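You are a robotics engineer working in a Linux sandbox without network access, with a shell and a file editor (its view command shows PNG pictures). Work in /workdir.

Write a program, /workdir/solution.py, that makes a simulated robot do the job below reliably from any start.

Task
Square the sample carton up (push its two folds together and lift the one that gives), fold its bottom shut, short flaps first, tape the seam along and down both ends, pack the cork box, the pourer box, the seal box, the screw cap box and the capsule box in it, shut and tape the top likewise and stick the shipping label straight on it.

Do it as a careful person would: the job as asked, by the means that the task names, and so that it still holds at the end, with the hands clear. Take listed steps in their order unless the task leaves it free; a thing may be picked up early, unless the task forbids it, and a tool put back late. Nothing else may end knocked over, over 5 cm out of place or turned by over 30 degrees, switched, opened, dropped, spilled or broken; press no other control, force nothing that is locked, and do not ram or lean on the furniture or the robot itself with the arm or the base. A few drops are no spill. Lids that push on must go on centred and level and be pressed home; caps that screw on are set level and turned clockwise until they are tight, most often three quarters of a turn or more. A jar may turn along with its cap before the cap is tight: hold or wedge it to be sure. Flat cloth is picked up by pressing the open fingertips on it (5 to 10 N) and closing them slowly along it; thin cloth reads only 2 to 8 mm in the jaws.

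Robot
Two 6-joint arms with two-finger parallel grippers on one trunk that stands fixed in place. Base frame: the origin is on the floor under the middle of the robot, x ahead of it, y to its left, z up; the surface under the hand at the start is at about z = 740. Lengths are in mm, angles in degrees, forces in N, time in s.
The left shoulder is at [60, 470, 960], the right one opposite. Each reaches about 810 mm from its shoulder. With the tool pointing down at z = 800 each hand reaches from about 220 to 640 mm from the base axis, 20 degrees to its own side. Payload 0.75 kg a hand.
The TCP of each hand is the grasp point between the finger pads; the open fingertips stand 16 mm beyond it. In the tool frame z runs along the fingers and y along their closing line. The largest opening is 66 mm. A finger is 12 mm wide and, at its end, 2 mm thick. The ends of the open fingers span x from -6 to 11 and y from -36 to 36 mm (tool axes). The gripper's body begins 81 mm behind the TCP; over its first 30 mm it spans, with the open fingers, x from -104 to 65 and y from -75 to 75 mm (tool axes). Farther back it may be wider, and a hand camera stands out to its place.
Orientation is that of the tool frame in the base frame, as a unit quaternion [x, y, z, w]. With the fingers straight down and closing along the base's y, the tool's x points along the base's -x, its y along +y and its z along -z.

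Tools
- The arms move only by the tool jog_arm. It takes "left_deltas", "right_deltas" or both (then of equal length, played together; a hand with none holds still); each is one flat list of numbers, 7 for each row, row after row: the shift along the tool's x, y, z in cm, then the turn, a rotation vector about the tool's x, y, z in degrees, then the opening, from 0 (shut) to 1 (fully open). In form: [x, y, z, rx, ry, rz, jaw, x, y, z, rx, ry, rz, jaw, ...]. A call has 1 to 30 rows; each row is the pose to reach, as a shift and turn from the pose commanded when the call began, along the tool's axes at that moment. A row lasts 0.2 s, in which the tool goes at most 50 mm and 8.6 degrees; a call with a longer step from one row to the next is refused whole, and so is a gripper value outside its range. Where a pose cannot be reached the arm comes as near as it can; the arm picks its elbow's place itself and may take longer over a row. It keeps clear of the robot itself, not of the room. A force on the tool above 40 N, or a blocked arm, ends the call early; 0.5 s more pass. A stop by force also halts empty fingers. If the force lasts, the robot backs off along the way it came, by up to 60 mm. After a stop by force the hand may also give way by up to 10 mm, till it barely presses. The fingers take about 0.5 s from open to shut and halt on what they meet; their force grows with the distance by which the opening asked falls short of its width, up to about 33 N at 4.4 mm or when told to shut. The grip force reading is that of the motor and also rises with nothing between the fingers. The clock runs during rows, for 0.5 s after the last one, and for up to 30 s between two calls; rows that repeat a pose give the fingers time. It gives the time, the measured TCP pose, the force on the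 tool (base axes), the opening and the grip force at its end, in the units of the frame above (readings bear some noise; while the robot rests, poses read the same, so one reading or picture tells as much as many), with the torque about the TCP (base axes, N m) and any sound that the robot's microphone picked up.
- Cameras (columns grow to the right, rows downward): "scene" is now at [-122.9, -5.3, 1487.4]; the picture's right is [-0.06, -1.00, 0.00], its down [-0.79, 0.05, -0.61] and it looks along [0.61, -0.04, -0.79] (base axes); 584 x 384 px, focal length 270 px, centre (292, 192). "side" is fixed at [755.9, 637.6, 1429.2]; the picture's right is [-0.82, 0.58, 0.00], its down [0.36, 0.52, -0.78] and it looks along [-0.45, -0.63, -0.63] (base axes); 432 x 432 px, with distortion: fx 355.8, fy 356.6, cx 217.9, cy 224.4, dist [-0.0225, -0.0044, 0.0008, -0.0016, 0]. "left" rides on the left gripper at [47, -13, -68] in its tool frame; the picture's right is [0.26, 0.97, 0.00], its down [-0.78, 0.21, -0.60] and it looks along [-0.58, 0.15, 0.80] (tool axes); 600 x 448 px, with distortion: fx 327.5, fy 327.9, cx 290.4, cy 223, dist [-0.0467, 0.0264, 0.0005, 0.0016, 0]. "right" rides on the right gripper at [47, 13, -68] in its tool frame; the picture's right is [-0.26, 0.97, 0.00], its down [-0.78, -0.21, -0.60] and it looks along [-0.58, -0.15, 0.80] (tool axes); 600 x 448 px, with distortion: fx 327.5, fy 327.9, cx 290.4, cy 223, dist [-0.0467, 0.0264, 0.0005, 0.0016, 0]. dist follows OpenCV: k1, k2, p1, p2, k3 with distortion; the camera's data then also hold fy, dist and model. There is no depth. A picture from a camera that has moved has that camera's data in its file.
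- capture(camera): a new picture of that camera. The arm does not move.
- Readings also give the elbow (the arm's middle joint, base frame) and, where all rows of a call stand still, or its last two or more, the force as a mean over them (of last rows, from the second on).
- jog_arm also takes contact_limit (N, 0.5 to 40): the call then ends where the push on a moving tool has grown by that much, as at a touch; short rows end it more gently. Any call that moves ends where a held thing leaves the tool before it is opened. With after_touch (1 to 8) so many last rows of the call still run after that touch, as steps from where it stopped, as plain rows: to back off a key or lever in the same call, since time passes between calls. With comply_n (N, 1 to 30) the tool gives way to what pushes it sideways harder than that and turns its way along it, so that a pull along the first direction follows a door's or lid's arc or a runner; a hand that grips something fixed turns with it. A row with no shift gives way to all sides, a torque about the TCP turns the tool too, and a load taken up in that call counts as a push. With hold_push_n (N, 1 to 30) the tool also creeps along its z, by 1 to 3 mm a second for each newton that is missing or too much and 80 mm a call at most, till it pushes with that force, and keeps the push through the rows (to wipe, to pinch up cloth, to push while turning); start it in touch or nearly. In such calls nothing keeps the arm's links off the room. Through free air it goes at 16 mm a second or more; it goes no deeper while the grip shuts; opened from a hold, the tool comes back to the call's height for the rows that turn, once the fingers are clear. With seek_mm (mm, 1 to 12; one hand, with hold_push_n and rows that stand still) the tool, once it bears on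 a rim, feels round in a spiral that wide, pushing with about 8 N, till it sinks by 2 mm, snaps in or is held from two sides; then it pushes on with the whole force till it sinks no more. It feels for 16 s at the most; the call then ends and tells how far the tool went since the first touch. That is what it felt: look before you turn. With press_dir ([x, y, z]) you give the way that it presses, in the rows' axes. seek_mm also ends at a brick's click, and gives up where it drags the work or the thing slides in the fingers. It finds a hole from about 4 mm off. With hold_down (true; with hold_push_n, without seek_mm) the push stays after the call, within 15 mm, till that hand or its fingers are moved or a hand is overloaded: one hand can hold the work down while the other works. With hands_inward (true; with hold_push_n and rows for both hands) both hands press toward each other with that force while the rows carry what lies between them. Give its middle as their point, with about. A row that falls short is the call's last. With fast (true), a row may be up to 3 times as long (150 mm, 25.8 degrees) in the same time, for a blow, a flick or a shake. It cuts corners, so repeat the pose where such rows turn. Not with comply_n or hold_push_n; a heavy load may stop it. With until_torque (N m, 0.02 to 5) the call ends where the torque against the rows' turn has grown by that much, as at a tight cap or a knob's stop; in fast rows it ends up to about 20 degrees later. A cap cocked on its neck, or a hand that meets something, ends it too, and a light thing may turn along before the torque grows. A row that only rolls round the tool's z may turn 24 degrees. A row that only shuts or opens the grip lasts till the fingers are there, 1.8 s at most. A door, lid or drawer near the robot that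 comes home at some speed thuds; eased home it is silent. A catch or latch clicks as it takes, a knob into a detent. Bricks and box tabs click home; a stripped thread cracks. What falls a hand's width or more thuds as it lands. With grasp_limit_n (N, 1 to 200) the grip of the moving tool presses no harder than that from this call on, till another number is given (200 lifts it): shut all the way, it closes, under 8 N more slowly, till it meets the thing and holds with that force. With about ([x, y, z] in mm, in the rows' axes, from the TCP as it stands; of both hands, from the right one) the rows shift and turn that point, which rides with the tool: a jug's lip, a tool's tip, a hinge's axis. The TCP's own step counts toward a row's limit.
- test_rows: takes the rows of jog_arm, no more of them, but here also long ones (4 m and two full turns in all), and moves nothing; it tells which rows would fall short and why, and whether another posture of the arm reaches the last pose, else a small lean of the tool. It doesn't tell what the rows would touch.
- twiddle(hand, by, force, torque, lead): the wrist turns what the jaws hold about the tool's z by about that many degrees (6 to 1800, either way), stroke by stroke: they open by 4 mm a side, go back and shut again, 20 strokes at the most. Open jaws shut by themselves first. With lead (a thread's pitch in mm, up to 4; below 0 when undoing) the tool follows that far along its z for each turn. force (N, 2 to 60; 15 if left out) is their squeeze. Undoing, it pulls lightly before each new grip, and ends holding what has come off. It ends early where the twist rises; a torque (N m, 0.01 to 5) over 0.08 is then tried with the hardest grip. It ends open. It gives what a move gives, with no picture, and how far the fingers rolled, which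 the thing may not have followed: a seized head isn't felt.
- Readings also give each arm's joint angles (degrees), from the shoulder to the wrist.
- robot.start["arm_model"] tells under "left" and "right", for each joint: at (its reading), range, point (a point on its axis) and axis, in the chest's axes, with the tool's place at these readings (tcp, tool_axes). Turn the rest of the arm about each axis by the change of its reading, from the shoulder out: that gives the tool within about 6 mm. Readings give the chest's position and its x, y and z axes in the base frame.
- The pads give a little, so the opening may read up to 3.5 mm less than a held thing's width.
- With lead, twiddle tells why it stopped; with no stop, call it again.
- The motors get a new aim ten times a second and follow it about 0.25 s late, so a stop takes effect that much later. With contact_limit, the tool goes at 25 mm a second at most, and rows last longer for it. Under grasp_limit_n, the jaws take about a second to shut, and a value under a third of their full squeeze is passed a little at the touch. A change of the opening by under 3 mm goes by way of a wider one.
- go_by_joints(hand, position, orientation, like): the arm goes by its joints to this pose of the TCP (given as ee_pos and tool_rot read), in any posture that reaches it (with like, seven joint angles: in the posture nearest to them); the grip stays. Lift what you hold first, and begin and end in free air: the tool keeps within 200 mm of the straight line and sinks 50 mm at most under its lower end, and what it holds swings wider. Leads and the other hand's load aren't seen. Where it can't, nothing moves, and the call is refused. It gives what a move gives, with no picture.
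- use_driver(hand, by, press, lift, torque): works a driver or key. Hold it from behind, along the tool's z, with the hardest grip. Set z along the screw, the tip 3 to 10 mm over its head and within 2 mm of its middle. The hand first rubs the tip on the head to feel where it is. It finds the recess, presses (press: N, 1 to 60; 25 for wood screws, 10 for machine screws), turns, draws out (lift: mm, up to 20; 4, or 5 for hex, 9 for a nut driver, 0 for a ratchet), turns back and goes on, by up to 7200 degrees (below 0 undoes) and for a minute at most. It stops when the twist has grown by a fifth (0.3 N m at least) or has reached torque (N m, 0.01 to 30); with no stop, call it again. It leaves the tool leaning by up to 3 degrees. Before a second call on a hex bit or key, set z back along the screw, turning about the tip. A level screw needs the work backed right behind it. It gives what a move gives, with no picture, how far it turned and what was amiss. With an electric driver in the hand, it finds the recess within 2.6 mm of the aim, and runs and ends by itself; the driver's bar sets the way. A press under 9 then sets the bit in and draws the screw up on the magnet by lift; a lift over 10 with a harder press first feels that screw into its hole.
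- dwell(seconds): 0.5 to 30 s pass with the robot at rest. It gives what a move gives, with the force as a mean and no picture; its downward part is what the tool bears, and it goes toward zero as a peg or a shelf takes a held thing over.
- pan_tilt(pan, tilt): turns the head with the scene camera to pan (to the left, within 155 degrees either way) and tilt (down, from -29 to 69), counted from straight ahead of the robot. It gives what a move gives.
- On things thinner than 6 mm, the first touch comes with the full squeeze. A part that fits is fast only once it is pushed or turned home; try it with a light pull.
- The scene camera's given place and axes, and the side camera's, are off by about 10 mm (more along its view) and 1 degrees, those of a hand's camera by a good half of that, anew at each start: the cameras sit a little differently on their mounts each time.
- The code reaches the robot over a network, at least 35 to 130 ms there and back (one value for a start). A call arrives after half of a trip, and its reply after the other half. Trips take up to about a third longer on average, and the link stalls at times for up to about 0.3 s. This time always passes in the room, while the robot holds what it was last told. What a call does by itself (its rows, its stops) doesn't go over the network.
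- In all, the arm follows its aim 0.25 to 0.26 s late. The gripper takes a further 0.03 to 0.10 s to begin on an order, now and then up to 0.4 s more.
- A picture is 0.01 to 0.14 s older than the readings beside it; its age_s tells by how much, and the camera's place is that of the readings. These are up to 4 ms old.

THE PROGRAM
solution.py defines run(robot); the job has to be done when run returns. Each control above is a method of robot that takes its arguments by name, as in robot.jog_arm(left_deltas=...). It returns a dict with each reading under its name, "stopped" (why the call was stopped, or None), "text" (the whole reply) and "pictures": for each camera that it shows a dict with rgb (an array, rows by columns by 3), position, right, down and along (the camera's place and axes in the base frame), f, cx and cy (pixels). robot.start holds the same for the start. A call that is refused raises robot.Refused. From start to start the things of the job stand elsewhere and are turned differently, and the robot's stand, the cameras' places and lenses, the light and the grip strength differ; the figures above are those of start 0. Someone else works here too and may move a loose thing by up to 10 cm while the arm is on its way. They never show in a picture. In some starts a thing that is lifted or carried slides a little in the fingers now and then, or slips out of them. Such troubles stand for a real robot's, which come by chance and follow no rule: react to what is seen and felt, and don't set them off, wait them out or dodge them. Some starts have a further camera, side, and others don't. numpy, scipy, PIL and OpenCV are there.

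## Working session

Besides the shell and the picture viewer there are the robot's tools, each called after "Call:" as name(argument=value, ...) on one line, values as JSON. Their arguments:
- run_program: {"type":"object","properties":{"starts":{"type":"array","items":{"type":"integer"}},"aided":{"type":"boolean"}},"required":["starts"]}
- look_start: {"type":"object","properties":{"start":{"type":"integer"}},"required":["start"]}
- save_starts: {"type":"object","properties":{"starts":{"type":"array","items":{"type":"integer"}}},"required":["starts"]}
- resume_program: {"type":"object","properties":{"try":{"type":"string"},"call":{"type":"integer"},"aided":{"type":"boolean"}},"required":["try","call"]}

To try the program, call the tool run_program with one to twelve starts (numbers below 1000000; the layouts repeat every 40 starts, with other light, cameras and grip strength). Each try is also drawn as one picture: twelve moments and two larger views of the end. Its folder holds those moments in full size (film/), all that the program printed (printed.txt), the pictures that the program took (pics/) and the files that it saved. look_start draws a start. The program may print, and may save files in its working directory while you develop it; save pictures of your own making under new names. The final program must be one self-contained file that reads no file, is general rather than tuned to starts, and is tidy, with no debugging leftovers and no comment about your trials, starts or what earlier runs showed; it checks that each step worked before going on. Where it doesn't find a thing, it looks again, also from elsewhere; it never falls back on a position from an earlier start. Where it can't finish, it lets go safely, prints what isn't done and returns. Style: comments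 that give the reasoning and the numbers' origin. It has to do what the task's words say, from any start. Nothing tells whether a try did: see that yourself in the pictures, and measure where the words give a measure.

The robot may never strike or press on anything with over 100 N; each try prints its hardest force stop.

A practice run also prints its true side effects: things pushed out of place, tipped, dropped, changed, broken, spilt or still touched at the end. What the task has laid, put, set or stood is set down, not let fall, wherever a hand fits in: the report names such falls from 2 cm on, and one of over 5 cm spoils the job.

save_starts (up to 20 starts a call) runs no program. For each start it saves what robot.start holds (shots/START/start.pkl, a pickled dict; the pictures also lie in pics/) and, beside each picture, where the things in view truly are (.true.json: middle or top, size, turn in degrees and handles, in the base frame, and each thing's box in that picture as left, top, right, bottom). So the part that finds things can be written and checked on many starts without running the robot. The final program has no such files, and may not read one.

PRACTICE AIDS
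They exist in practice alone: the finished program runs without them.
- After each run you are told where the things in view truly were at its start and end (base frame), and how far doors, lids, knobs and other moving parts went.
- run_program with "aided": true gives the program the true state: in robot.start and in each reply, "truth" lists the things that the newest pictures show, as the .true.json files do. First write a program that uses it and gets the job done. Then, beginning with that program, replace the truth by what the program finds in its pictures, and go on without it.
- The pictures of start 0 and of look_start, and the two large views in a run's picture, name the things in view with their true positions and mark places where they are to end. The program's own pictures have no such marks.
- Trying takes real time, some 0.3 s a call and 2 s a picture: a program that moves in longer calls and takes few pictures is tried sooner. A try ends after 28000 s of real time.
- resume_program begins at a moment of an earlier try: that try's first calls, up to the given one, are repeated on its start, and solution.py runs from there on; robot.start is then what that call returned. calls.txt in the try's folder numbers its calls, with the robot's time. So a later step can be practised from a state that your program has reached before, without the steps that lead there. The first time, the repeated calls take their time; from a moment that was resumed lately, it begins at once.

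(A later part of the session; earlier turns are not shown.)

```bash
cd /workdir; cat runs/106_start190/ck.txt; grep -v "spot label" runs/106_start190/printed.txt | tail -40 | cut -c1-260; cat src/carry.py
```

```text
106_start190_s0 call 58 t 136.6
106_start190_s1 call 58 t 136.6
106_start190_s2 call 215 t 368.0
106_start190_s3 call 305 t 493.8
106_start190_s4 call 394 t 634.9
106_start190_s5 call 457 t 730.6
106_start190_s6 call 573 t 907.5
106_start190_s7 call 678 t 1040.0
Trying again, as there is no way to carry the carton.
Trying again, as there is no way to carry the carton.
Trying again, as there is no way to carry the carton.
Trying again, as there is no way to carry the carton.
FAILED seal Stuck('there is no way to carry the carton')
from look import *
from contextlib import ExitStack, suppress

# ---- Carrying the carton between both hands ----

SIDE = {"left": -1, "right": 1}
# The left jaws are open and the right ones nearly shut. That makes three points of touch, none of which can come off.
CLASP = {"left": 1.0, "right": 0.25}
# The packed carton weighs about 6 N; two pads pressed on with 7 N each bear that by friction, and the walls do not mind.
SQUEEZE = 7.0

def middle(C):
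    """The frame in the middle of the four walls, square to the end walls."""
    return C.T @ pose([0, 0, -LONG_WALL / 2], yawed(-C.skew))

def clasp(h, M, tilt, roll, out=0, high=0, skew=0):
    """Both fingertips `out` from the end wall on this hand's side, pointing down by `tilt`, so that their edge touches."""
    wall = SIDE[h] * (LENGTH / 2 * yawed(skew)[:, 0] + [CARD / 2 + out + 6.5 * abs(sind(tilt)), 0, 0])
    return M @ tip_at(wall + high * UP, aimed(90 + 90 * SIDE[h], tilt, roll))

def poses_of(stops):
    return [stop.pose for stop in stops]

# frames, skews: the carton on its way; tilts: choices for the hands' tilt when it has turned by 0, 90 and 180 degrees;
# high: where on the walls they press; result: the Carton afterwards.
Carry = namedtuple("Carry", "frames skews tilts high result")

def shifting(C, place):
    """Lift it a little and set it down, squared, at this place."""
    to = C.placed(place.x, place.y, place.yaw)
    a, b, share = middle(C), middle(to), np.linspace(0, 1, 9)
    return Carry([a] + [shifted(blend(a, b, f), 12 * UP) for f in share] + [b], C.skew * np.r_[1, np.maximum(1 - 2 * share, 0), 0],
                 [(t, t, t) for t in (35, 42, 28, 50, 58, 15)], 0, to)

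def overturning(C, to):
    """Turn it about its seam toward the robot and set it down as `to`. Its open flaps reach 163 mm from that axis, hence the
    height. The fingertips roll on the walls meanwhile, so the hands come from above at both ends."""
    frames = [middle(C)]
    for f in np.linspace(0, 1, 19):
        z = np.interp(f, [0, 0.15, 0.55, 1], [155, 180, 180, UPRIGHT - LONG_WALL / 2 + 25])
        x, y, yaw = np.add([C.x, C.y, C.yaw], f * np.subtract([to.x, to.y, to.yaw], [C.x, C.y, C.yaw]))
        frames.append(pose([x, y, TABLE + z], yawed(yaw) @ rx(np.pi * f)))
    frames.append(shifted(frames[-1], -27 * UP))
    return Carry(frames, np.zeros(21), [(a, m, -b) for b in (38, 44, 30) for a in (25, 40, 10) for m in (0, -15, 15, -30, 30)], -12, to)

def carry_way(h, carry, roll, tilts):
    frames, n = carry.frames, len(carry.frames)
    t = np.interp(np.degrees(np.arccos(np.clip([M[2, 2] for M in frames], -1, 1))), [0, 90, 180], tilts)
    steps = [(0, 30, 0), (0, 0, 0)] + [(i, -1, SQUEEZE) for i in range(n)] + [(-1, 2, 0), (-1, 30, 0)]
    return [Stop(clasp(h, frames[i], t[i], roll, out, carry.high, carry.skews[i]), -SIDE[h] * force * frames[i][:3, 0]) for i, out, force in steps]

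class Carrier(Looker):
    def lead(self, what, **kw):
        """A move that must not be stopped."""
        if self.move(**kw):
            raise Stuck(f"{what} does not give")

    def let_go(self, *hands):
        """Stop pressing, open the jaws a little and back away from whatever the hands touch."""
        for h in hands or HANDS:
            self.push[h], self.point[h] = FREE, FINGERTIP
            self.held[h], self.load[h] = np.zeros((0, 3)), None
            self.resync(h)
            T = self.want(h)
            ways = ([shifted(backed(T, f * back), f * up * UP) for f in (0.5, 1)] for back, up in ((70, 25), (45, 50), (0, 70), (40, 0), (0, 30), (0, 0)))
            way = best_of(ways, lambda way, floor: self.ease(h, [T, *way]), min(self.ease(h, [T]) - 3, 0))[1]
            with suppress(Stuck):
                self.move(**{h: [Stop(jaw=min(1.0, self.opening(h) / 66 + 0.3)), *way]}, step=14)

    def approach(self, plan, jaws, frame, look):
        """Go to the start of the ways that plan() gives and look again, since things get moved while the arm is under way.
        Up to 12 mm the ways are shifted along with frame() and returned; beyond that they are planned anew. Where the
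        thing doesn't show from there, look() has sought it from elsewhere, and the fourth time that has to do."""
        for last in (False, False, False, True):
            ways, before = plan(), frame()
            for h in ways:
                self.go(h, as_stop(ways[h][0]).pose, jaw=jaws[h])
            self.settle(*ways, tol=2)
            if last or look(self.glance(*ways)) < 12:
                D = frame() @ inv(before)
                return {h: [w._replace(pose=D @ w.pose) if isinstance(w, Stop) else D @ w for w in way] for h, way in ways.items()}

    def follow(self, name, h, views):
        """Like spot, but where these views fail, look from elsewhere."""
        off = self.spot(name, views)
        if off is None:
            self.seek(name, h)
        return np.inf if off is None else off

    def follow_carton(self, views, *other_flaps):
        off = self.spot_carton(views, *other_flaps)
        for h in HANDS:
            if off is None:
                views = views[1:] + [self.peek(h, self.carton.at(0, 0, 0), (330, 480))]
                off = self.spot_carton([self.view("scene")] + views, *other_flaps)
        if off is None:
            raise Stuck("the carton is not standing as it should")
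        return off

    def carry_options(self, h, C, carry, room):
        """The styles (roll, tilts) of a carry, and their rating: the hand's body must also clear the carton's own flaps."""
        own = Blocks([(inv(carry.frames[0]) @ T, size) for T, size in C.blocks()])
        shape, stub = hand_points(66 * CLASP[h]), hand_points(66 * CLASP[h], 45)

        def rate(option, floor):
            gaps = [own.distance(apply(clasp(h, np.eye(4), t, option[0], 0, carry.high, C.skew), stub)) for t in option[1]]
            return min(min(gaps) + 4, self.rate(h, poses_of(carry_way(h, carry, *option)), shape, room, floor))

        return [(roll, t) for t in carry.tilts for roll in (0, 180)], rate

    def carry(self, make):
        """Clasp the standing carton by its end walls and lead it as make(carton) says."""
        def plan():
            carry, room = make(self.carton), self.room(["carton"])
            return {h: carry_way(h, carry, *self.choose("carry the carton", *self.carry_options(h, self.carton, carry, room))) for h in HANDS}

        ways = self.approach(plan, CLASP, lambda: self.carton.T, self.follow_carton)
        for part, step in ((slice(0, 3), 10), (slice(3, -3), 18), (slice(-3, -2), 8), (slice(-2, None), 10)):
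            self.lead("the carton", **{h: ways[h][part] for h in HANDS}, step=step, deg=6)
            self.watch("carrying")
        self.place(make(self.carton).result)
        self.follow_carton(self.glance(*HANDS))

    def watch(self, tag):
        pass
```

```bash
cd /workdir && cat tools/lg.sh; tools/lg.sh 106_start190 2>&1 | tail -90 | cut -c1-230; cat src/plan.py
```

```text
#!/bin/bash
# lg.sh RUN [from-stage-name] [exclude-regex]
for d in /workdir/runs/$1; do echo "## $(basename $d)"; sed -n "/===== .*${2:-}/,\$p" $d/log.txt | grep -v "^  File\|^    [a-zA-Z^~]\|^Traceback\|^$" | grep -v "${3:-spot }" | sed 's/array//g; s/  */ /g; s/\[ /[/g' | cut -c1-${W:-170}; done
569 watch down lF[0.9,-3.7,-1.5][1,6,0] rF[5.5,-3.5,-2.8][-5,3,5] c[345, -37, 792] yaw -78.1 tilt 0.1 th 89.9 [0, 0, 0, 0]
573 ===== 7 close_top t 907.5 cpu 84
574 v247 carton [348.9 -37.2 -78.4 0.2 0.5 0. -1.5 0.6] 75.6
574 true c[345, -37, 792] yaw -78.0 tilt 0.0 th 89.9 [0, 0, 0, 0]
574 v247 carry the carton (0, (58, 58, 58)) 4.5
574 v247 carry the carton (0, (35, 35, 35)) 15.4
581 v250 carton [346. -39.2 -76.6 -0.8 -2.5 0.1 0.5 -1.6] 53.5
581 true c[345, -37, 792] yaw -77.9 tilt 0.0 th 89.9 [0, 0, 0, 0]
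583 watch carrying lF[-0.0,-5.8,-0.2][4,-2,3] rF[-3.1,8.7,-1.4][7,-3,3] c[348, -41, 792] yaw -76.2 tilt 0.1 th 89.9 [0, 0, 0, 0]
585 watch carrying lF[4.4,-3.3,-1.0][-1,-6,8] rF[-3.7,8.4,-0.8][0,-7,-1] c[369, -199, 797] yaw -47.4 tilt 2.1 th 89.9 [0, 0, 0, 0]
587 watch carrying lF[4.2,-2.6,-1.2][-1,-8,11] rF[-4.2,8.7,-1.8][2,-8,2] c[369, -199, 792] yaw -47.3 tilt 0.1 th 89.9 [0, 0, 0, 0]
589 watch carrying lF[-1.6,2.1,1.3][3,-1,0] rF[1.0,1.4,-0.8][-1,-3,0] c[369, -199, 792] yaw -47.2 tilt 0.0 th 89.9 [0, 0, 0, 0]
592 v257 carton [371. -201.5 -45.8 -2. -2.5 -0.9 0.4 -0.4] 52.4
592 true c[369, -199, 792] yaw -47.2 tilt 0.0 th 89.9 [0, 0, 0, 0]
600 v260 carton [371.6 -200.1 -48. -1. -0.6 0.3 0.3 1.7] 74.8
600 true c[369, -199, 792] yaw -47.2 tilt 0.1 th 89.9 [0, 0, 0, 0]
602 watch tuck lF[2.6,-4.0,-2.4][-2,-1,4] rF[-3.3,2.4,-0.5][5,-5,0] c[369, -199, 792] yaw -47.3 tilt 0.1 th 89.9 [20, 12, 0, 0]
604 watch tuck lF[2.1,-2.5,-2.0][-3,0,-1] rF[-3.2,3.2,-0.7][6,-7,-2] c[369, -200, 792] yaw -47.5 tilt 0.1 th 89.9 [63, 56, 0, 0]
606 watch tuck lF[0.5,-0.7,-3.2][-1,-1,2] rF[0.6,-2.5,-1.5][-2,5,-1] c[369, -200, 792] yaw -47.5 tilt 0.1 th 89.9 [100, 99, 0, 0]
608 watch tuck lF[-0.5,1.4,0.3][0,-1,1] rF[0.1,-1.0,1.8][-1,2,-3] c[369, -200, 792] yaw -47.5 tilt 0.1 th 89.9 [52, 51, 0, 0]
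611 v267 carton [368.3 -202.3 -46.6 -0.2 52. 52. 0.9 -2.2] 73.4
611 true c[369, -200, 792] yaw -47.5 tilt 0.1 th 89.9 [52, 51, 0, 0]
619 v270 carton [369.9 -199.7 -47.3 0.6 52.1 52. 0.2 0.7] 75.7
619 true c[369, -200, 792] yaw -47.5 tilt 0.1 th 89.9 [52, 51, 0, 0]
621 watch down lF[-1.6,2.2,-1.9][1,1,-4] rF[-0.6,-2.2,-2.6][1,4,-1] c[370, -202, 792] yaw -47.9 tilt 0.0 th 89.9 [100, 88, 0, 0]
625 watch settled lF[-0.1,-0.3,-3.3][0,2,-4] rF[-0.1,-1.3,-2.2][-1,2,-2] c[370, -202, 792] yaw -47.9 tilt 0.0 th 89.9 [100, 91, 0, 0]
627 watch clamped lF[0.4,-0.9,-3.9][0,2,-3] rF[-0.0,1.0,-2.7][0,-3,-2] c[370, -202, 792] yaw -47.8 tilt 0.0 th 89.9 [90, 84, 0, 0]
629 watch turned lF[3.5,-3.5,-6.6][-4,0,5] rF[-0.9,1.2,-6.6][2,-2,4] c[370, -203, 795] yaw -46.9 tilt 1.1 th 89.9 [100, 90, 50, 53]
632 watch unclamp lF[3.6,-3.8,-7.6][-4,0,5] rF[0.1,1.7,-5.9][1,-2,9] c[370, -203, 796] yaw -47.2 tilt 1.8 th 89.9 [100, 88, 40, 54]
634 watch unclamp lF[3.2,-4.1,-7.6][-2,2,5] rF[0.7,3.8,-3.7][1,-7,5] c[374, -203, 799] yaw -46.4 tilt 3.3 th 89.9 [100, 88, 38, 55]
636 watch unclamp lF[2.8,-3.5,-7.4][-2,1,5] rF[-1.0,2.9,-3.0][2,-6,3] c[374, -204, 800] yaw -46.7 tilt 3.7 th 90.0 [100, 88, 26, 55]
638 watch unclamp lF[2.6,-3.2,-7.3][-2,1,5] rF[-1.3,2.8,-3.3][3,-6,4] c[374, -204, 800] yaw -47.1 tilt 4.0 th 90.0 [100, 88, 24, 56]
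639 watch opened lF[2.6,-3.2,-7.3][-2,1,5] rF[-1.3,2.8,-3.3][3,-6,4] c[374, -204, 800] yaw -47.1 tilt 4.0 th 90.0 [100, 88, 24, 56]
641 watch 50 lF[1.9,-2.3,-7.0][-1,0,5] rF[2.7,1.9,-1.7][-4,-1,-2] c[373, -205, 801] yaw -47.4 tilt 4.1 th 90.0 [100, 88, 55, 57]
642 force {'right': [-7.2, -11.4, 34.5]}
643 watch 90 lF[1.4,-1.9,-6.8][0,0,5] rF[3.1,5.3,-14.6][-2,-3,4] c[375, -204, 799] yaw -46.9 tilt 3.2 th 90.0 [100, 90, 90, 56]
645 watch unclamp lF[1.7,-2.8,-2.5][1,1,7] rF[-0.8,2.5,-8.3][3,-4,-1] c[378, -202, 792] yaw -45.1 tilt 0.1 th 90.0 [91, 90, 90, 47]
647 watch unclamp lF[-0.1,-4.1,-1.2][8,9,1] rF[-0.5,2.8,-8.7][3,-4,-1] c[377, -201, 793] yaw -45.0 tilt 0.3 th 90.0 [90, 90, 90, 45]
648 REPLY stopped in row 3 (left hand): the held thing left the tool; the commanded pose is now the measured one []
650 watch unclamp lF[-2.8,1.6,2.5][6,4,-7] rF[-0.6,2.4,-8.6][2,-4,0] c[378, -201, 792] yaw -44.8 tilt 0.0 th 90.0 [90, 90, 90, 34]
652 watch unclamp lF[-1.5,-0.0,-0.3][6,2,2] rF[-0.6,2.5,-8.9][3,-4,0] c[378, -201, 792] yaw -44.9 tilt 0.0 th 90.0 [94, 90, 90, 32]
654 watch 50 lF[-6.0,1.7,1.4][15,8,-9] rF[-0.5,2.6,-9.1][3,-4,0] c[378, -201, 792] yaw -44.8 tilt 0.1 th 90.0 [90, 90, 89, 54]
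659 v289 carton [374.8 -209.3 -40.6 0.4 84.8 85.9 49.7 38.3] 72.7
659 true c[371, -209, 792] yaw -41.0 tilt 0.1 th 90.0 [87, 87, 50, 32]
659 v289 carton [409. -170.1 -41.1 0.2 84.1 52.2 1.4 1. ] 32.3
659 true c[371, -209, 792] yaw -41.0 tilt 0.1 th 90.0 [87, 87, 50, 32]
659 v289 carton [374.3 -209.7 -41.2 -0.1 85. 85.9 50. 29.7] 76.0
659 true c[371, -209, 792] yaw -41.0 tilt 0.1 th 90.0 [87, 87, 50, 32]
659 v289 carton [374.7 -209.2 -40.9 0.3 85.3 85.8 32.3 30.2] 65.8
659 true c[371, -209, 792] yaw -41.0 tilt 0.1 th 90.0 [87, 87, 50, 32]
659 v289 carton [374.9 -208.9 -41. 0.3 85.2 85.8 32.1 31.5] 72.1
659 true c[371, -209, 792] yaw -41.0 tilt 0.1 th 90.0 [87, 87, 50, 32]
665 v292 carton [373.8 -209.5 -41.4 -0.6 86.1 85.3 51.1 30.3] 66.1
665 true c[371, -209, 792] yaw -40.9 tilt 0.1 th 90.0 [87, 87, 50, 32]
667 watch 50 lF[0.1,-0.6,0.2][1,1,-2] rF[0.3,-0.4,-0.7][0,1,-2] c[371, -209, 792] yaw -40.9 tilt 0.1 th 90.0 [88, 88, 67, 32]
669 watch 90 lF[0.0,-0.4,0.3][1,1,-2] rF[-0.1,-0.7,-7.1][-1,1,-1] c[371, -209, 792] yaw -40.9 tilt 0.1 th 90.0 [90, 90, 90, 32]
671 watch 50 lF[-1.5,-2.1,-2.3][5,3,1] rF[-0.0,-0.6,-7.1][-1,0,-1] c[371, -209, 792] yaw -40.9 tilt 0.1 th 90.0 [90, 90, 90, 52]
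673 watch 90 lF[-1.2,-1.1,-8.6][8,3,1] rF[-0.1,-0.6,-7.0][-1,0,-1] c[371, -209, 792] yaw -40.9 tilt 0.1 th 90.0 [90, 90, 90, 90]
678 v299 carton [373.9 -210.1 -40.7 0.2 85. 87. 50.5 49. ] 81.8
678 true c[371, -209, 792] yaw -40.7 tilt 0.1 th 90.0 [87, 87, 51, 50]
678 v299 carton [388.4 -193.6 -40.7 0.3 47.7 52. -0.4 1. ] 20.1
678 true c[371, -209, 792] yaw -40.7 tilt 0.1 th 90.0 [87, 87, 51, 50]
678 v299 carton [373.4 -210.7 -41.1 -0.2 84.8 87.6 51. 31.5] 70.9
678 true c[371, -209, 792] yaw -40.7 tilt 0.1 th 90.0 [87, 87, 51, 50]
678 v299 carton [373.8 -210.2 -40.6 0.3 84.9 86.3 29.6 25.1] 50.7
678 true c[371, -209, 792] yaw -40.7 tilt 0.1 th 90.0 [87, 87, 51, 50]
678 v299 carton [373.9 -210.1 -40.5 0.4 84.8 85.6 29.6 48.8] 70.9
678 true c[371, -209, 792] yaw -40.7 tilt 0.1 th 90.0 [87, 87, 51, 50]
678 ===== 8 seal t 1040.0 cpu 97
678 v299 carry the carton (0, (58, 58, 58)) -11.0
678 v299 trouble there is no way to carry the carton None
684 v300 carton [372.7 -210.7 -40.8 0.3 86.6 87.4 49.2 49.9] 92.6
684 true no truth
684 v300 carry the carton (0, (58, 58, 58)) -11.6
684 v300 trouble there is no way to carry the carton None
689 v301 carton [372.6 -210.7 -40.8 0.4 86.6 87.3 49.1 49.9] 92.7
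689 true no truth
689 v301 carry the carton (0, (58, 58, 58)) -11.6
689 v301 trouble there is no way to carry the carton None
694 v302 carton [372.7 -210.6 -40.8 0.6 86.6 87.3 49. 49.9] 92.7
694 true no truth
694 v302 carry the carton (0, (58, 58, 58)) -11.5
694 v302 trouble there is no way to carry the carton None
699 v303 carton [372.8 -210.6 -40.9 0.6 86.7 87.3 49. 49.9] 92.7
699 true no truth
699 v303 carry the carton (0, (58, 58, 58)) -11.0
 ~~~~~~~~~~~~~~~^^
 ~~~~^^
 ~~~~~~~~~~~^^^^^^^^^^^^^^^^^^^^^^^^^^^^^^^^^^^^^^^^^^^^^^^^^^^^^^^^^^^^^^^^^^^^^^
arms.Stuck: there is no way to carry the carton
from arms import *
from body import *

# ---- Choosing ways ----

# The wrist reaches 606 mm from the shoulder. Near that the reckoned force grows without bound and would stop the arm.
REACH = 580.0
OTHER = {"left": "right", "right": "left"}
# A high, drawn-in posture from which the hand can go anywhere.
REST = {"left": np.radians([-10, -35, 105, 0, 75, 0]), "right": np.radians([10, -35, 105, 0, 75, 0])}

def best_of(options, rate, enough=12.0):
    """The first of the options (best liked first) with enough reserve, or else the one with the most; returns the reserve and
    the option. A reserve is the least that is left of any limit, in mm or degrees; rate(option, floor) may give up at the floor."""
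    top, best = -99, None
    for option in options:
        value = rate(option, top)
        if value > top:
            top, best = value, option
        if top >= enough:
            break
    return top, best

def least(value, floor, checks):
    """The least of value and what the checks give; they are costly, so it stops once that is down to the floor."""
    for check in checks:
        if value > floor:
            value = min(value, check())
    return value

class Mover(Arms):
    """Knows what stands on the table, as blocks, and finds ways that keep clear of it."""
    def __init__(self, robot):
        super().__init__(robot)
        self.things = {}
        self.held = {h: np.zeros((0, 3)) for h in HANDS}

    def room(self, skip=(), **instead):
        things = {**self.things, **instead}
        return Blocks(FIXED + [b for name, blocks in things.items() if name not in skip for b in blocks])

    def shape(self, h, opening=None, spare=0):
        return np.vstack([hand_points(66 * self.jaw[h] if opening is None else opening, spare), self.held[h]])

    def ease(self, h, poses):
        """The reserve in joint travel and reach along these poses. Within 215 mm of the shoulder the arm folds onto itself."""
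        worst, last = 99.0, None
        for T in poses:
            q, d = ik(h, T), np.linalg.norm(wrist(h, T))
            if q is None or (last is not None and np.abs(q - last).max() > 1.6):
                return -50 - abs(d - 400) / 10
            worst, last = min(worst, margin(q - self.offset[h]), (REACH - d) / 1.5, (d - 215) / 2), q
        return worst

    def clearance(self, h, q, shape, room):
        P = apply(fk(h, q), shape)
        guard = self.guard_gap(h, fk(h, q - self.offset[h]), shape) if P[:, 0].min() < 230 else 99
        return min(room.distance(P), room.distance(link_points(h, q)) - LINK_RADIUS, guard)

    def guard_gap(self, h, sent, shape):
        return GUARDED.distance(apply(sent, shape) + RATED_SHOULDER[h] - SHOULDER[h])

    def apart(self, h, q, shape, q2=None):
        """The gap to the other arm."""
        o = OTHER[h]
        q2 = self.goal[o] if q2 is None else q2
        mine, its = apply(fk(h, q), shape), apply(fk(o, q2), self.shape(o))
        a, b = link_points(h, q), link_points(o, q2)
        return min(cdist(mine, its).min() - 4, cdist(mine, b).min() - LINK_RADIUS, cdist(a, its).min() - LINK_RADIUS, cdist(a, b).min() - 2 * LINK_RADIUS)

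    def rate(self, h, poses, shape, room, floor=-99, other=None):
        """The reserve along these poses, counting 3 mm for the errors of sight and tracking. other: the other arm's posture."""
        worst = self.ease(h, poses)
        for T in poses:
            if worst < max(floor, -40):
                break
            q = ik(h, T)
            worst = min(worst, self.clearance(h, q, shape, room) - 3)
            if other is not None:
                worst = min(worst, self.apart(h, q, shape, other) - 8)
        return worst

    def choose(self, what, options, rate, enough=12.0):
        top, option = best_of(options, rate, enough)
        self.note(what, option, top)
        if top < -2:
            raise Stuck(f"there is no way to {what}")
        return option

    def note(self, what, best, top):
        print("  plan", what, best if np.size(np.array(best, object)) < 9 else "", round(top, 1))

    def route(self, h, goal, opening, slope):
        """Postures through which the arm gets to the goal, or None. A swinging arm cuts corners, so it keeps 22 mm from things;
        near either end, as much as it has there and `slope` more for each mm. It tries the straight way, then ways that first
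        back off and rise, then ones through the rest posture."""
        shape, room, start = self.shape(h, opening), self.room(), self.goal[h]
        free = lambda q: min(self.clearance(h, q, shape, room), self.apart(h, q, shape) - 5)
        ends = [(fk(h, q)[:3, 3], free(q) - 1.5) for q in (start, goal)]

        def leg(a, b):
            # Each joint's lever to the farthest thing it moves bounds the way, which is checked every 22 mm.
            reach = np.abs(b - a) @ [600, 600, 450, 200, 250, 120]
            for q in np.linspace(a, b, int(reach / 22) + 3)[1:-1]:
                need = min([22] + [gap_ + slope * np.linalg.norm(fk(h, q)[:3, 3] - p) for p, gap_ in ends])
                if free(q) < need or margin(q - self.offset[h]) < -1:
                    return False
            return True

        def ways_out(q):
            T = fk(h, q)
            for up, back in ((0, 0), (50, 0), (30, 50), (110, 20), (80, 90), (190, 60)):
                via = ik(h, shifted(backed(T, back), up * UP))
                if via is not None and np.abs(via - q).max() < 1.2 and (up == 0 or leg(q, via)):
                    yield via
            for lift in (20, 40):
                via = q - np.radians([0, lift, 0, 0, 0, 0])
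                if leg(q, via):
                    yield via

        if leg(start, goal):
            return [goal]
        outs, ins = list(ways_out(start)), list(ways_out(goal))
        for a, b in sorted(((a, b) for a in outs for b in ins), key=lambda ab: np.abs(np.diff([start, *ab, goal], axis=0)).max(1).sum()):
            if leg(a, b):
                return [a, b, goal]
        rng = np.random.default_rng(0)
        for k in range(60):
            a, b = outs[rng.integers(len(outs))], ins[rng.integers(len(ins))]
            via = np.r_[REST[h][:3], (a + b)[3:] / 2] + np.radians(rng.normal(0, 1, 6) * [35, 15, 20, 30, 20, 30]) * (k > 0)
            if free(via) > 22 and leg(a, via) and leg(via, b):
                return [a, via, b, goal]

    def go(self, h, target, jaw=None, pace=1.0):
        """Swing through free air to a pose or a posture; the last step is split so that the arm eases in."""
        goal = target if np.ndim(target) == 1 else ik(h, target)
        if goal is None or margin(goal - self.offset[h]) < -1:
            raise Stuck(f"the {h} hand cannot reach its next place")
        if gap(self.tcp(h), self.want(h))[0] > 9:
            self.resync(h)
        self.trim[h] = np.zeros(6)
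        path, opening = [self.goal[h]], 66 * max(self.jaw[h], jaw or 0)
        route = self.route(h, goal, opening, 0.15) or self.route(h, goal, opening, 0)
        if not route:
            raise Stuck(f"the {h} arm finds no free way to {fk(h, goal)[:3, 3].round()}")
        for q in route:
            n = np.ceil(max(np.degrees(np.abs(q - path[-1])).max() / 7.5, gap(fk(h, q), fk(h, path[-1]))[0] / 42) / pace)
            path += list(np.linspace(path[-1], q, int(n) + 1)[1:])
        if len(path) > 1:
            path[-1:] = [0.75 * path[-1] + 0.25 * path[-2], path[-1]]
        stopped = self.play({h: path[1:] or path}, {} if jaw is None else {h: jaw})
        if stopped:
            raise Stuck(f"the {h} arm met something on its way: {stopped}")
```

View /workdir/runs/106_start190/film.png

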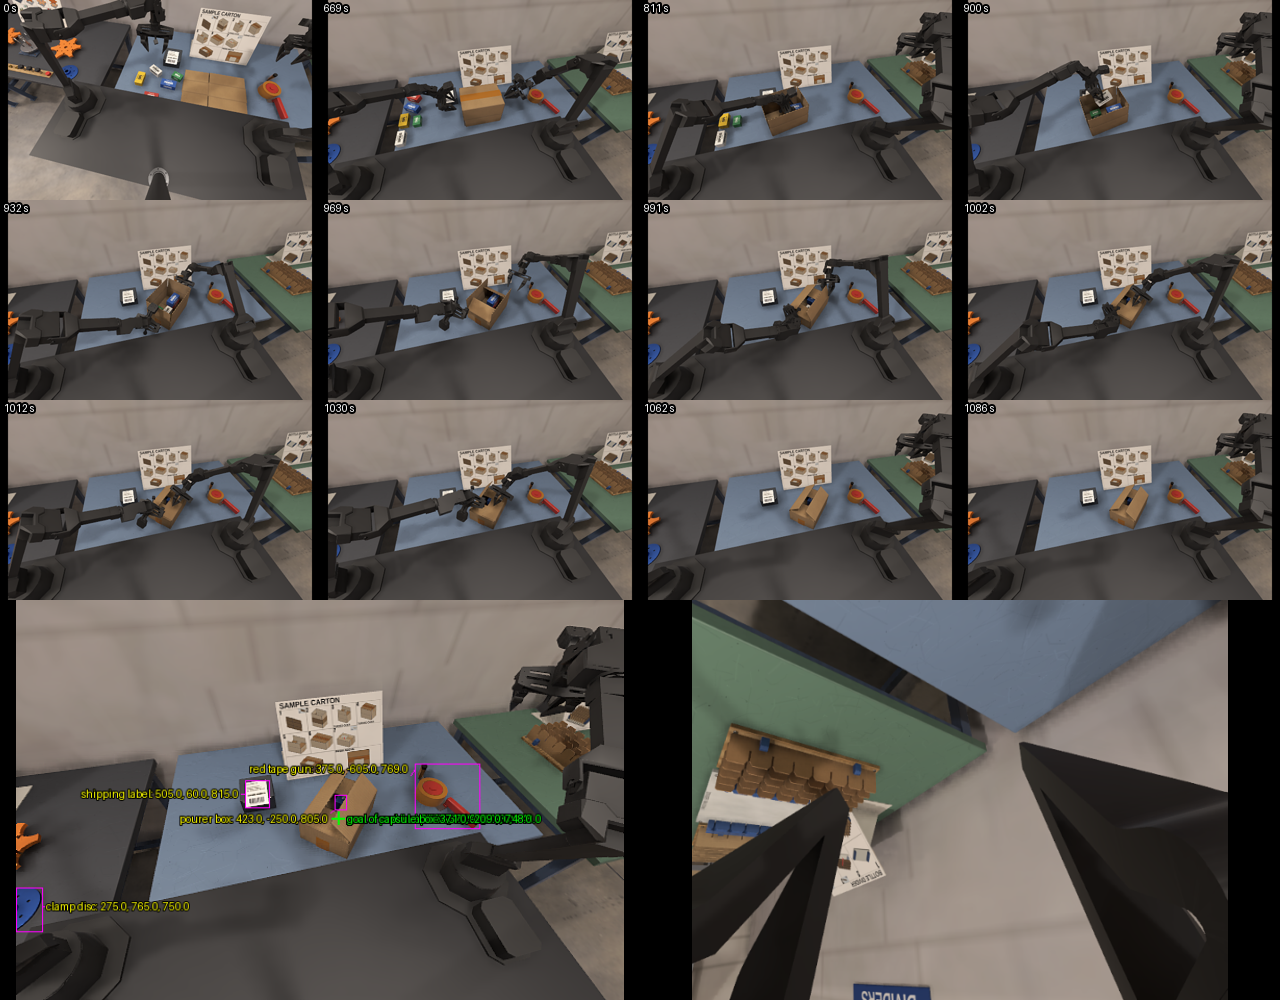

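```bash
cd /workdir && for d in runs/106_*; do echo "## $d"; grep -E "=====.*(close|seal)|watch (turned|opened|50|90|rocked)|trouble" $d/log.txt | sed 's/ lF[^]]*]/ L/; s/ rF[^]]*]/ R/; s/th [0-9.]* //; s/watch //; s/  */ /g' | grep -v "=====" | cut -c1-120; done
```

```text
## runs/106_start121
199 turned L[5,2,3] R[0,-1,1] c[368, -138, 876] yaw -89.4 tilt 0.2 [106, 90, 56, 50]
209 opened L[6,3,4] R[3,-6,7] c[366, -140, 884] yaw -90.3 tilt 3.7 [93, 88, 58, 33]
211 50 L[2,1,4] R[5,-3,3] c[362, -142, 882] yaw -90.2 tilt 3.0 [97, 88, 58, 44]
213 90 L[4,2,3] R[4,-4,3] c[364, -141, 883] yaw -90.2 tilt 3.2 [95, 90, 58, 90]
223 50 L[-4,-2,-1] R[5,-5,-2] c[365, -139, 876] yaw -91.3 tilt 0.1 [90, 90, 51, 90]
225 90 L[-6,-4,0] R[5,-5,-2] c[364, -139, 876] yaw -91.3 tilt 0.1 [90, 90, 89, 90]
521 turned L[-3,-1,6] R[2,0,3] c[376, -195, 795] yaw -47.4 tilt 1.6 [100, 91, 50, 53]
531 opened L[3,-1,6] R[5,1,7] c[384, -197, 803] yaw -47.9 tilt 5.2 [100, 88, 24, 55]
533 50 L[5,-1,5] R[-2,-1,-1] c[383, -198, 803] yaw -48.3 tilt 5.5 [100, 88, 55, 56]
535 90 L[5,0,4] R[-1,-4,7] c[385, -196, 802] yaw -47.7 tilt 4.8 [100, 90, 90, 56]
546 50 L[4,3,-3] R[5,-7,1] c[388, -194, 792] yaw -44.0 tilt 0.1 [90, 90, 88, 55]
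548 90 L[8,4,0] R[5,-7,1] c[388, -194, 792] yaw -44.0 tilt 0.1 [90, 90, 90, 90]
563 50 L[1,0,3] R[-1,-2,-5] c[387, -194, 792] yaw -43.6 tilt 0.0 [89, 88, 69, 48]
565 90 L[1,-1,3] R[-1,-2,-1] c[388, -193, 792] yaw -43.6 tilt 0.0 [90, 90, 90, 48]
567 50 L[1,4,-8] R[-1,-2,-1] c[388, -193, 792] yaw -43.6 tilt 0.1 [90, 90, 90, 61]
569 90 L[5,4,0] R[-1,-3,-1] c[388, -193, 792] yaw -43.7 tilt 0.1 [90, 90, 90, 90]
## runs/106_start124
172 turned L[10,0,5] R[3,-3,2] c[377, -126, 877] yaw -85.2 tilt 0.4 [107, 89, 54, 50]
182 opened L[10,-1,6] R[7,-4,8] c[377, -130, 885] yaw -85.5 tilt 4.4 [89, 87, 55, 34]
184 50 L[7,-2,5] R[5,-7,5] c[373, -131, 884] yaw -85.6 tilt 4.1 [91, 88, 56, 50]
186 90 L[8,-1,5] R[7,-8,7] c[374, -130, 885] yaw -85.8 tilt 4.2 [90, 90, 56, 90]
197 50 L[-6,-4,-6] R[8,-10,1] c[375, -127, 876] yaw -86.9 tilt 0.2 [90, 90, 49, 88]
199 90 L[-6,-5,1] R[8,-10,1] c[379, -127, 876] yaw -86.8 tilt 0.0 [90, 90, 87, 90]
501 turned L[-2,-2,5] R[2,-1,5] c[385, -193, 795] yaw -48.4 tilt 1.4 [100, 90, 49, 55]
511 opened L[-1,-2,5] R[2,0,8] c[388, -194, 800] yaw -48.7 tilt 3.7 [100, 88, 34, 56]
513 50 L[-1,-3,5] R[-2,-1,-1] c[388, -195, 800] yaw -48.9 tilt 3.9 [100, 88, 57, 57]
515 90 L[0,-2,5] R[-1,-3,5] c[389, -194, 799] yaw -48.1 tilt 3.2 [100, 90, 90, 57]
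526 50 L[3,2,-5] R[2,-3,1] c[390, -189, 792] yaw -44.7 tilt 0.0 [90, 90, 88, 58]
528 90 L[7,3,2] R[2,-3,2] c[390, -189, 792] yaw -44.7 tilt 0.1 [90, 90, 90, 88]
## runs/106_start127
250 turned L[10,4,5] R[1,0,2] c[368, -140, 876] yaw -89.5 tilt 0.1 [105, 89, 54, 47]
261 opened L[7,2,6] R[0,-1,1] c[362, -148, 883] yaw -90.4 tilt 3.6 [89, 88, 55, 32]
263 50 L[2,0,6] R[6,-6,3] c[356, -149, 881] yaw -91.3 tilt 2.5 [89, 88, 55, 42]
265 90 L[4,1,6] R[6,-6,4] c[358, -148, 882] yaw -91.5 tilt 2.7 [90, 90, 55, 90]
276 50 L[-10,-4,-3] R[6,-5,3] c[357, -145, 876] yaw -94.3 tilt 0.0 [90, 90, 48, 85]
278 90 L[-11,-7,3] R[6,-6,3] c[359, -146, 876] yaw -94.1 tilt 0.1 [90, 90, 88, 90]
592 turned L[-3,-1,6] R[2,-1,9] c[387, -201, 796] yaw -46.9 tilt 2.1 [100, 89, 49, 54]
602 opened L[1,-1,6] R[2,-2,9] c[394, -202, 803] yaw -46.8 tilt 5.2 [98, 88, 23, 56]
604 50 L[2,-1,6] R[-3,-2,-3] c[394, -203, 802] yaw -47.0 tilt 4.9 [99, 88, 58, 56]
606 90 L[3,-1,6] R[0,-3,6] c[396, -201, 800] yaw -46.3 tilt 3.9 [100, 90, 90, 56]
617 50 L[6,3,-5] R[5,-4,1] c[398, -199, 792] yaw -43.0 tilt 0.1 [90, 90, 89, 57]
619 90 L[12,5,2] R[5,-4,1] c[398, -199, 792] yaw -43.0 tilt 0.1 [90, 90, 90, 88]
739 v312 trouble the tape does not take on the seam and the left end None
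## runs/106_start133
248 turned L[8,4,4] R[3,-2,1] c[369, -140, 876] yaw -92.7 tilt 0.1 [100, 89, 54, 46]
259 opened L[8,4,5] R[1,-2,-4] c[366, -144, 881] yaw -93.9 tilt 2.2 [88, 87, 54, 31]
261 50 L[2,3,5] R[10,-7,-1] c[360, -146, 878] yaw -94.4 tilt 1.0 [91, 87, 54, 41]
263 90 L[4,3,4] R[6,-5,-1] c[360, -146, 878] yaw -94.5 tilt 0.9 [91, 90, 54, 90]
274 50 L[-9,-6,-6] R[8,-6,0] c[362, -145, 876] yaw -96.4 tilt 0.1 [90, 90, 50, 88]
276 90 L[-9,-8,2] R[8,-7,0] c[365, -145, 876] yaw -96.6 tilt 0.1 [90, 90, 88, 90]
396 v165 trouble the tape does not take on the seam and the left end None
693 turned L[-6,0,5] R[4,-1,6] c[397, -201, 796] yaw -45.6 tilt 1.5 [100, 89, 47, 53]
703 opened L[-2,1,6] R[6,-4,5] c[404, -202, 801] yaw -45.4 tilt 4.4 [99, 87, 22, 55]
705 50 L[-2,1,6] R[-2,-2,2] c[403, -202, 802] yaw -45.4 tilt 4.7 [98, 88, 50, 56]
707 90 L[-1,0,6] R[0,-3,5] c[404, -202, 801] yaw -45.3 tilt 4.0 [99, 90, 90, 56]
717 50 L[7,5,0] R[3,-5,-2] c[403, -199, 792] yaw -42.3 tilt 0.1 [90, 90, 90, 49]
719 90 L[11,5,1] R[3,-5,-2] c[403, -199, 792] yaw -42.3 tilt 0.1 [90, 90, 90, 90]
732 50 L[-1,1,-1] R[0,0,1] c[402, -201, 792] yaw -41.7 tilt 0.1 [88, 88, 63, 49]
734 90 L[-1,1,-1] R[0,0,-1] c[402, -201, 792] yaw -41.7 tilt 0.1 [90, 90, 90, 49]
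736 50 L[0,1,-4] R[0,0,-1] c[402, -201, 792] yaw -41.6 tilt 0.1 [90, 90, 90, 59]
738 90 L[3,2,0] R[1,0,-2] c[402, -201, 792] yaw -41.7 tilt 0.1 [90, 90, 90, 90]
## runs/106_start135
212 turned L[10,2,3] R[0,1,3] c[353, -134, 876] yaw -88.7 tilt 0.2 [105, 89, 55, 47]
223 opened L[8,1,4] R[0,0,2] c[350, -138, 883] yaw -89.3 tilt 3.4 [89, 89, 55, 34]
225 50 L[3,0,4] R[5,-5,5] c[345, -140, 881] yaw -89.8 tilt 2.6 [89, 88, 55, 45]
227 90 L[6,1,4] R[6,-5,5] c[347, -139, 882] yaw -90.0 tilt 2.6 [90, 90, 55, 90]
238 50 L[-4,-3,-5] R[6,-5,3] c[347, -137, 876] yaw -91.4 tilt 0.0 [90, 90, 51, 88]
240 90 L[-6,-5,0] R[6,-6,3] c[348, -137, 876] yaw -91.2 tilt 0.1 [90, 90, 87, 90]
567 turned L[-6,-5,7] R[3,-8,2] c[380, -210, 795] yaw -49.2 tilt 1.7 [100, 90, 50, 53]
577 opened L[-1,-3,4] R[4,-6,6] c[388, -211, 801] yaw -48.9 tilt 4.0 [97, 88, 34, 55]
579 50 L[0,-3,4] R[-4,-1,-2] c[388, -211, 801] yaw -49.2 tilt 4.2 [96, 88, 58, 55]
581 90 L[2,-1,3] R[-1,-3,5] c[390, -209, 798] yaw -48.2 tilt 3.1 [100, 90, 90, 55]
592 50 L[4,0,-3] R[3,-4,2] c[393, -207, 792] yaw -46.5 tilt 0.1 [90, 90, 90, 58]
594 90 L[5,1,1] R[3,-4,2] c[393, -207, 792] yaw -46.5 tilt 0.1 [90, 90, 90, 90]
## runs/106_start139
227 turned L[8,2,3] R[0,-2,2] c[369, -140, 876] yaw -87.2 tilt 0.1 [107, 89, 55, 49]
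237 opened L[7,0,5] R[4,-3,9] c[366, -145, 885] yaw -87.9 tilt 4.3 [89, 87, 57, 33]
239 50 L[4,0,4] R[5,-3,10] c[363, -146, 884] yaw -88.0 tilt 4.0 [90, 88, 58, 42]
241 90 L[7,1,4] R[5,-4,6] c[366, -145, 885] yaw -87.8 tilt 4.3 [90, 90, 58, 90]
252 50 L[-7,-5,-7] R[4,-5,1] c[364, -141, 876] yaw -89.6 tilt 0.1 [90, 90, 51, 88]
254 90 L[-9,-8,1] R[4,-5,1] c[366, -141, 876] yaw -89.5 tilt 0.1 [90, 90, 88, 90]
565 turned L[-4,-2,7] R[3,-6,5] c[384, -205, 797] yaw -48.9 tilt 2.0 [100, 89, 52, 53]
575 opened L[4,-1,6] R[6,-7,8] c[392, -207, 803] yaw -49.4 tilt 4.9 [100, 88, 24, 55]
577 50 L[5,0,4] R[-3,-1,-2] c[392, -207, 804] yaw -49.8 tilt 5.5 [99, 88, 58, 56]
587 v249 trouble a long flap does not give None
602 50 L[0,-1,2] R[0,-1,-2] c[404, -198, 792] yaw -45.9 tilt 0.1 [88, 88, 68, 26]
604 90 L[0,-1,2] R[-1,-1,0] c[404, -198, 792] yaw -46.0 tilt 0.1 [90, 90, 90, 26]
606 50 L[5,3,1] R[0,-2,0] c[404, -198, 792] yaw -46.0 tilt 0.1 [90, 90, 90, 52]
608 90 L[10,4,0] R[0,-2,0] c[404, -198, 792] yaw -46.0 tilt 0.1 [90, 90, 90, 88]
## runs/106_start147
196 turned L[6,1,2] R[2,-2,0] c[368, -137, 876] yaw -89.2 tilt 0.2 [106, 89, 55, 51]
207 opened L[7,3,4] R[1,0,-1] c[367, -138, 883] yaw -90.7 tilt 3.0 [92, 88, 57, 34]
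209 50 L[3,2,4] R[4,-5,1] c[362, -140, 881] yaw -90.8 tilt 2.0 [91, 88, 57, 47]
211 90 L[6,3,3] R[5,-5,1] c[364, -139, 880] yaw -91.3 tilt 2.1 [90, 90, 57, 90]
223 50 L[-4,-4,-7] R[6,-6,2] c[365, -139, 876] yaw -93.3 tilt 0.0 [90, 89, 50, 86]
225 90 L[-7,-7,-1] R[6,-6,2] c[366, -139, 876] yaw -93.2 tilt 0.0 [90, 90, 87, 90]
324 v140 trouble the right arm met something on its way: stopped in row 25 (right hand): the held thing left the tool; t
557 turned L[-6,-3,6] R[3,-6,4] c[379, -206, 797] yaw -47.8 tilt 2.0 [100, 90, 52, 51]
567 opened L[0,-3,6] R[4,-6,7] c[387, -208, 803] yaw -48.1 tilt 4.8 [100, 88, 24, 55]
569 50 L[1,-2,4] R[-4,0,-3] c[388, -207, 802] yaw -47.9 tilt 4.7 [100, 88, 57, 56]
571 90 L[2,-1,3] R[-2,0,5] c[389, -207, 801] yaw -47.6 tilt 4.2 [100, 90, 90, 56]
582 50 L[12,6,-8] R[4,-2,0] c[392, -204, 792] yaw -44.8 tilt 0.0 [90, 90, 89, 54]
584 90 L[17,7,-1] R[4,-2,0] c[392, -204, 792] yaw -44.7 tilt 0.1 [90, 90, 90, 89]
## runs/106_start151
239 turned L[0,0,0] R[0,0,0] c[395, -132, 878] yaw -102.4 tilt 0.7 [92, 75, 8, 12]
251 opened L[26,16,-1] R[9,-10,0] c[402, -125, 882] yaw -108.8 tilt 2.9 [82, 78, 12, 8]
253 50 L[15,13,-2] R[42,-40,12] c[385, -127, 876] yaw -112.3 tilt 0.1 [82, 76, 8, 13]
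255 rocked -7 L[41,24,9] R[36,-43,5] c[359, -136, 878] yaw -120.7 tilt 0.9 [90, 78, 21, 3]
265 v109 trouble the flaps jam None
306 turned L[0,0,0] R[0,0,0] c[398, -135, 877] yaw -99.7 tilt 0.2 [86, 67, 5, 7]
318 opened L[32,20,-1] R[9,-16,-5] c[410, -124, 878] yaw -108.1 tilt 0.8 [80, 69, 5, 8]
329 v138 trouble a long flap does not give None
370 turned L[7,2,3] R[2,-5,1] c[375, -135, 879] yaw -89.4 tilt 1.2 [107, 88, 56, 48]
381 opened L[6,0,4] R[-2,2,3] c[373, -143, 887] yaw -90.3 tilt 5.3 [89, 88, 56, 32]
383 50 L[2,-1,4] R[6,-6,5] c[367, -144, 885] yaw -90.8 tilt 4.5 [89, 88, 56, 44]
385 90 L[6,0,4] R[5,-6,1] c[371, -143, 885] yaw -90.8 tilt 4.5 [90, 90, 56, 90]
396 50 L[-4,-3,-5] R[4,-6,-3] c[369, -138, 876] yaw -93.5 tilt 0.1 [90, 90, 53, 88]
398 90 L[-3,-5,2] R[4,-7,-4] c[372, -138, 876] yaw -93.5 tilt 0.1 [90, 90, 88, 90]
412 50 L[0,0,3] R[-3,-2,-5] c[368, -138, 876] yaw -93.4 tilt 0.1 [88, 89, 48, 69]
414 90 L[0,0,3] R[-3,-2,-5] c[368, -138, 876] yaw -93.5 tilt 0.1 [90, 90, 48, 90]
416 50 L[-3,-2,-9] R[-3,-2,-6] c[368, -138, 876] yaw -93.5 tilt 0.2 [90, 90, 64, 90]
418 90 L[-4,-3,1] R[0,-3,-6] c[369, -138, 876] yaw -93.5 tilt 0.1 [90, 90, 89, 90]
731 turned L[-17,-12,13] R[14,-19,4] c[375, -216, 793] yaw -43.8 tilt 0.7 [100, 84, 30, 24]
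741 opened L[-13,-11,6] R[3,-6,5] c[380, -213, 801] yaw -46.1 tilt 4.4 [94, 88, 21, 52]
743 50 L[-12,-10,5] R[-3,-3,-2] c[381, -212, 801] yaw -46.2 tilt 4.4 [94, 88, 57, 53]
745 90 L[-10,-9,5] R[-3,-5,2] c[382, -211, 800] yaw -45.8 tilt 3.7 [97, 90, 90, 53]
756 50 L[5,2,-3] R[3,-5,-2] c[385, -207, 792] yaw -43.0 tilt 0.1 [90, 90, 89, 44]
758 90 L[9,3,0] R[3,-5,-2] c[386, -207, 792] yaw -42.6 tilt 0.0 [90, 90, 90, 88]
## runs/106_start152
250 turned L[3,2,2] R[-1,0,1] c[361, -123, 876] yaw -85.3 tilt 0.1 [105, 89, 57, 50]
260 opened L[3,3,2] R[1,-2,3] c[361, -123, 880] yaw -85.7 tilt 2.1 [105, 88, 59, 33]
262 50 L[0,2,2] R[4,-4,3] c[357, -124, 880] yaw -85.6 tilt 1.9 [105, 88, 60, 47]
264 90 L[1,3,2] R[3,-4,3] c[358, -124, 880] yaw -85.5 tilt 2.0 [106, 90, 60, 90]
275 50 L[-6,-3,-6] R[5,-7,2] c[360, -124, 876] yaw -87.3 tilt 0.1 [90, 90, 53, 88]
277 90 L[-6,-7,-1] R[6,-8,2] c[365, -124, 876] yaw -87.2 tilt 0.1 [90, 90, 89, 90]
588 turned L[-4,-4,3] R[-1,-5,1] c[385, -200, 793] yaw -52.9 tilt 0.5 [100, 89, 52, 56]
598 opened L[-2,-3,4] R[1,-6,3] c[390, -201, 797] yaw -52.2 tilt 2.6 [99, 88, 32, 58]
600 50 L[-2,-3,3] R[-6,1,-2] c[390, -201, 798] yaw -52.3 tilt 2.8 [99, 88, 55, 58]
602 90 L[-1,-3,3] R[-5,0,3] c[390, -201, 796] yaw -51.9 tilt 2.1 [99, 90, 90, 58]
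612 50 L[6,2,2] R[-2,0,0] c[393, -199, 792] yaw -50.9 tilt 0.1 [90, 90, 90, 50]
614 90 L[14,6,0] R[-2,0,0] c[393, -199, 792] yaw -50.9 tilt 0.1 [90, 90, 90, 90]
## runs/106_start190
252 turned L[6,3,5] R[2,1,1] c[368, -148, 877] yaw -89.0 tilt 0.4 [107, 89, 55, 49]
263 opened L[4,1,6] R[1,-1,1] c[364, -154, 884] yaw -89.9 tilt 3.7 [89, 91, 57, 33]
265 50 L[-1,0,6] R[6,-7,1] c[358, -155, 883] yaw -90.5 tilt 3.1 [90, 88, 58, 45]
267 90 L[2,1,5] R[7,-7,4] c[360, -155, 883] yaw -90.6 tilt 3.1 [90, 90, 58, 90]
277 50 L[-9,-2,7] R[6,-7,-2] c[359, -151, 876] yaw -93.0 tilt 0.1 [90, 90, 44, 90]
279 90 L[-15,-9,1] R[6,-7,-2] c[359, -151, 876] yaw -93.0 tilt 0.0 [90, 90, 90, 90]
629 turned L[-4,0,5] R[2,-2,4] c[370, -203, 795] yaw -46.9 tilt 1.1 [100, 90, 50, 53]
639 opened L[-2,1,5] R[3,-6,4] c[374, -204, 800] yaw -47.1 tilt 4.0 [100, 88, 24, 56]
641 50 L[-1,0,5] R[-4,-1,-2] c[373, -205, 801] yaw -47.4 tilt 4.1 [100, 88, 55, 57]
643 90 L[0,0,5] R[-2,-3,4] c[375, -204, 799] yaw -46.9 tilt 3.2 [100, 90, 90, 56]
654 50 L[15,8,-9] R[3,-4,0] c[378, -201, 792] yaw -44.8 tilt 0.1 [90, 90, 89, 54]
667 50 L[1,1,-2] R[0,1,-2] c[371, -209, 792] yaw -40.9 tilt 0.1 [88, 88, 67, 32]
669 90 L[1,1,-2] R[-1,1,-1] c[371, -209, 792] yaw -40.9 tilt 0.1 [90, 90, 90, 32]
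671 50 L[5,3,1] R[-1,0,-1] c[371, -209, 792] yaw -40.9 tilt 0.1 [90, 90, 90, 52]
673 90 L[8,3,1] R[-1,0,-1] c[371, -209, 792] yaw -40.9 tilt 0.1 [90, 90, 90, 90]
678 v299 trouble there is no way to carry the carton None
684 v300 trouble there is no way to carry the carton None
689 v301 trouble there is no way to carry the carton None
694 v302 trouble there is no way to carry the carton None
```

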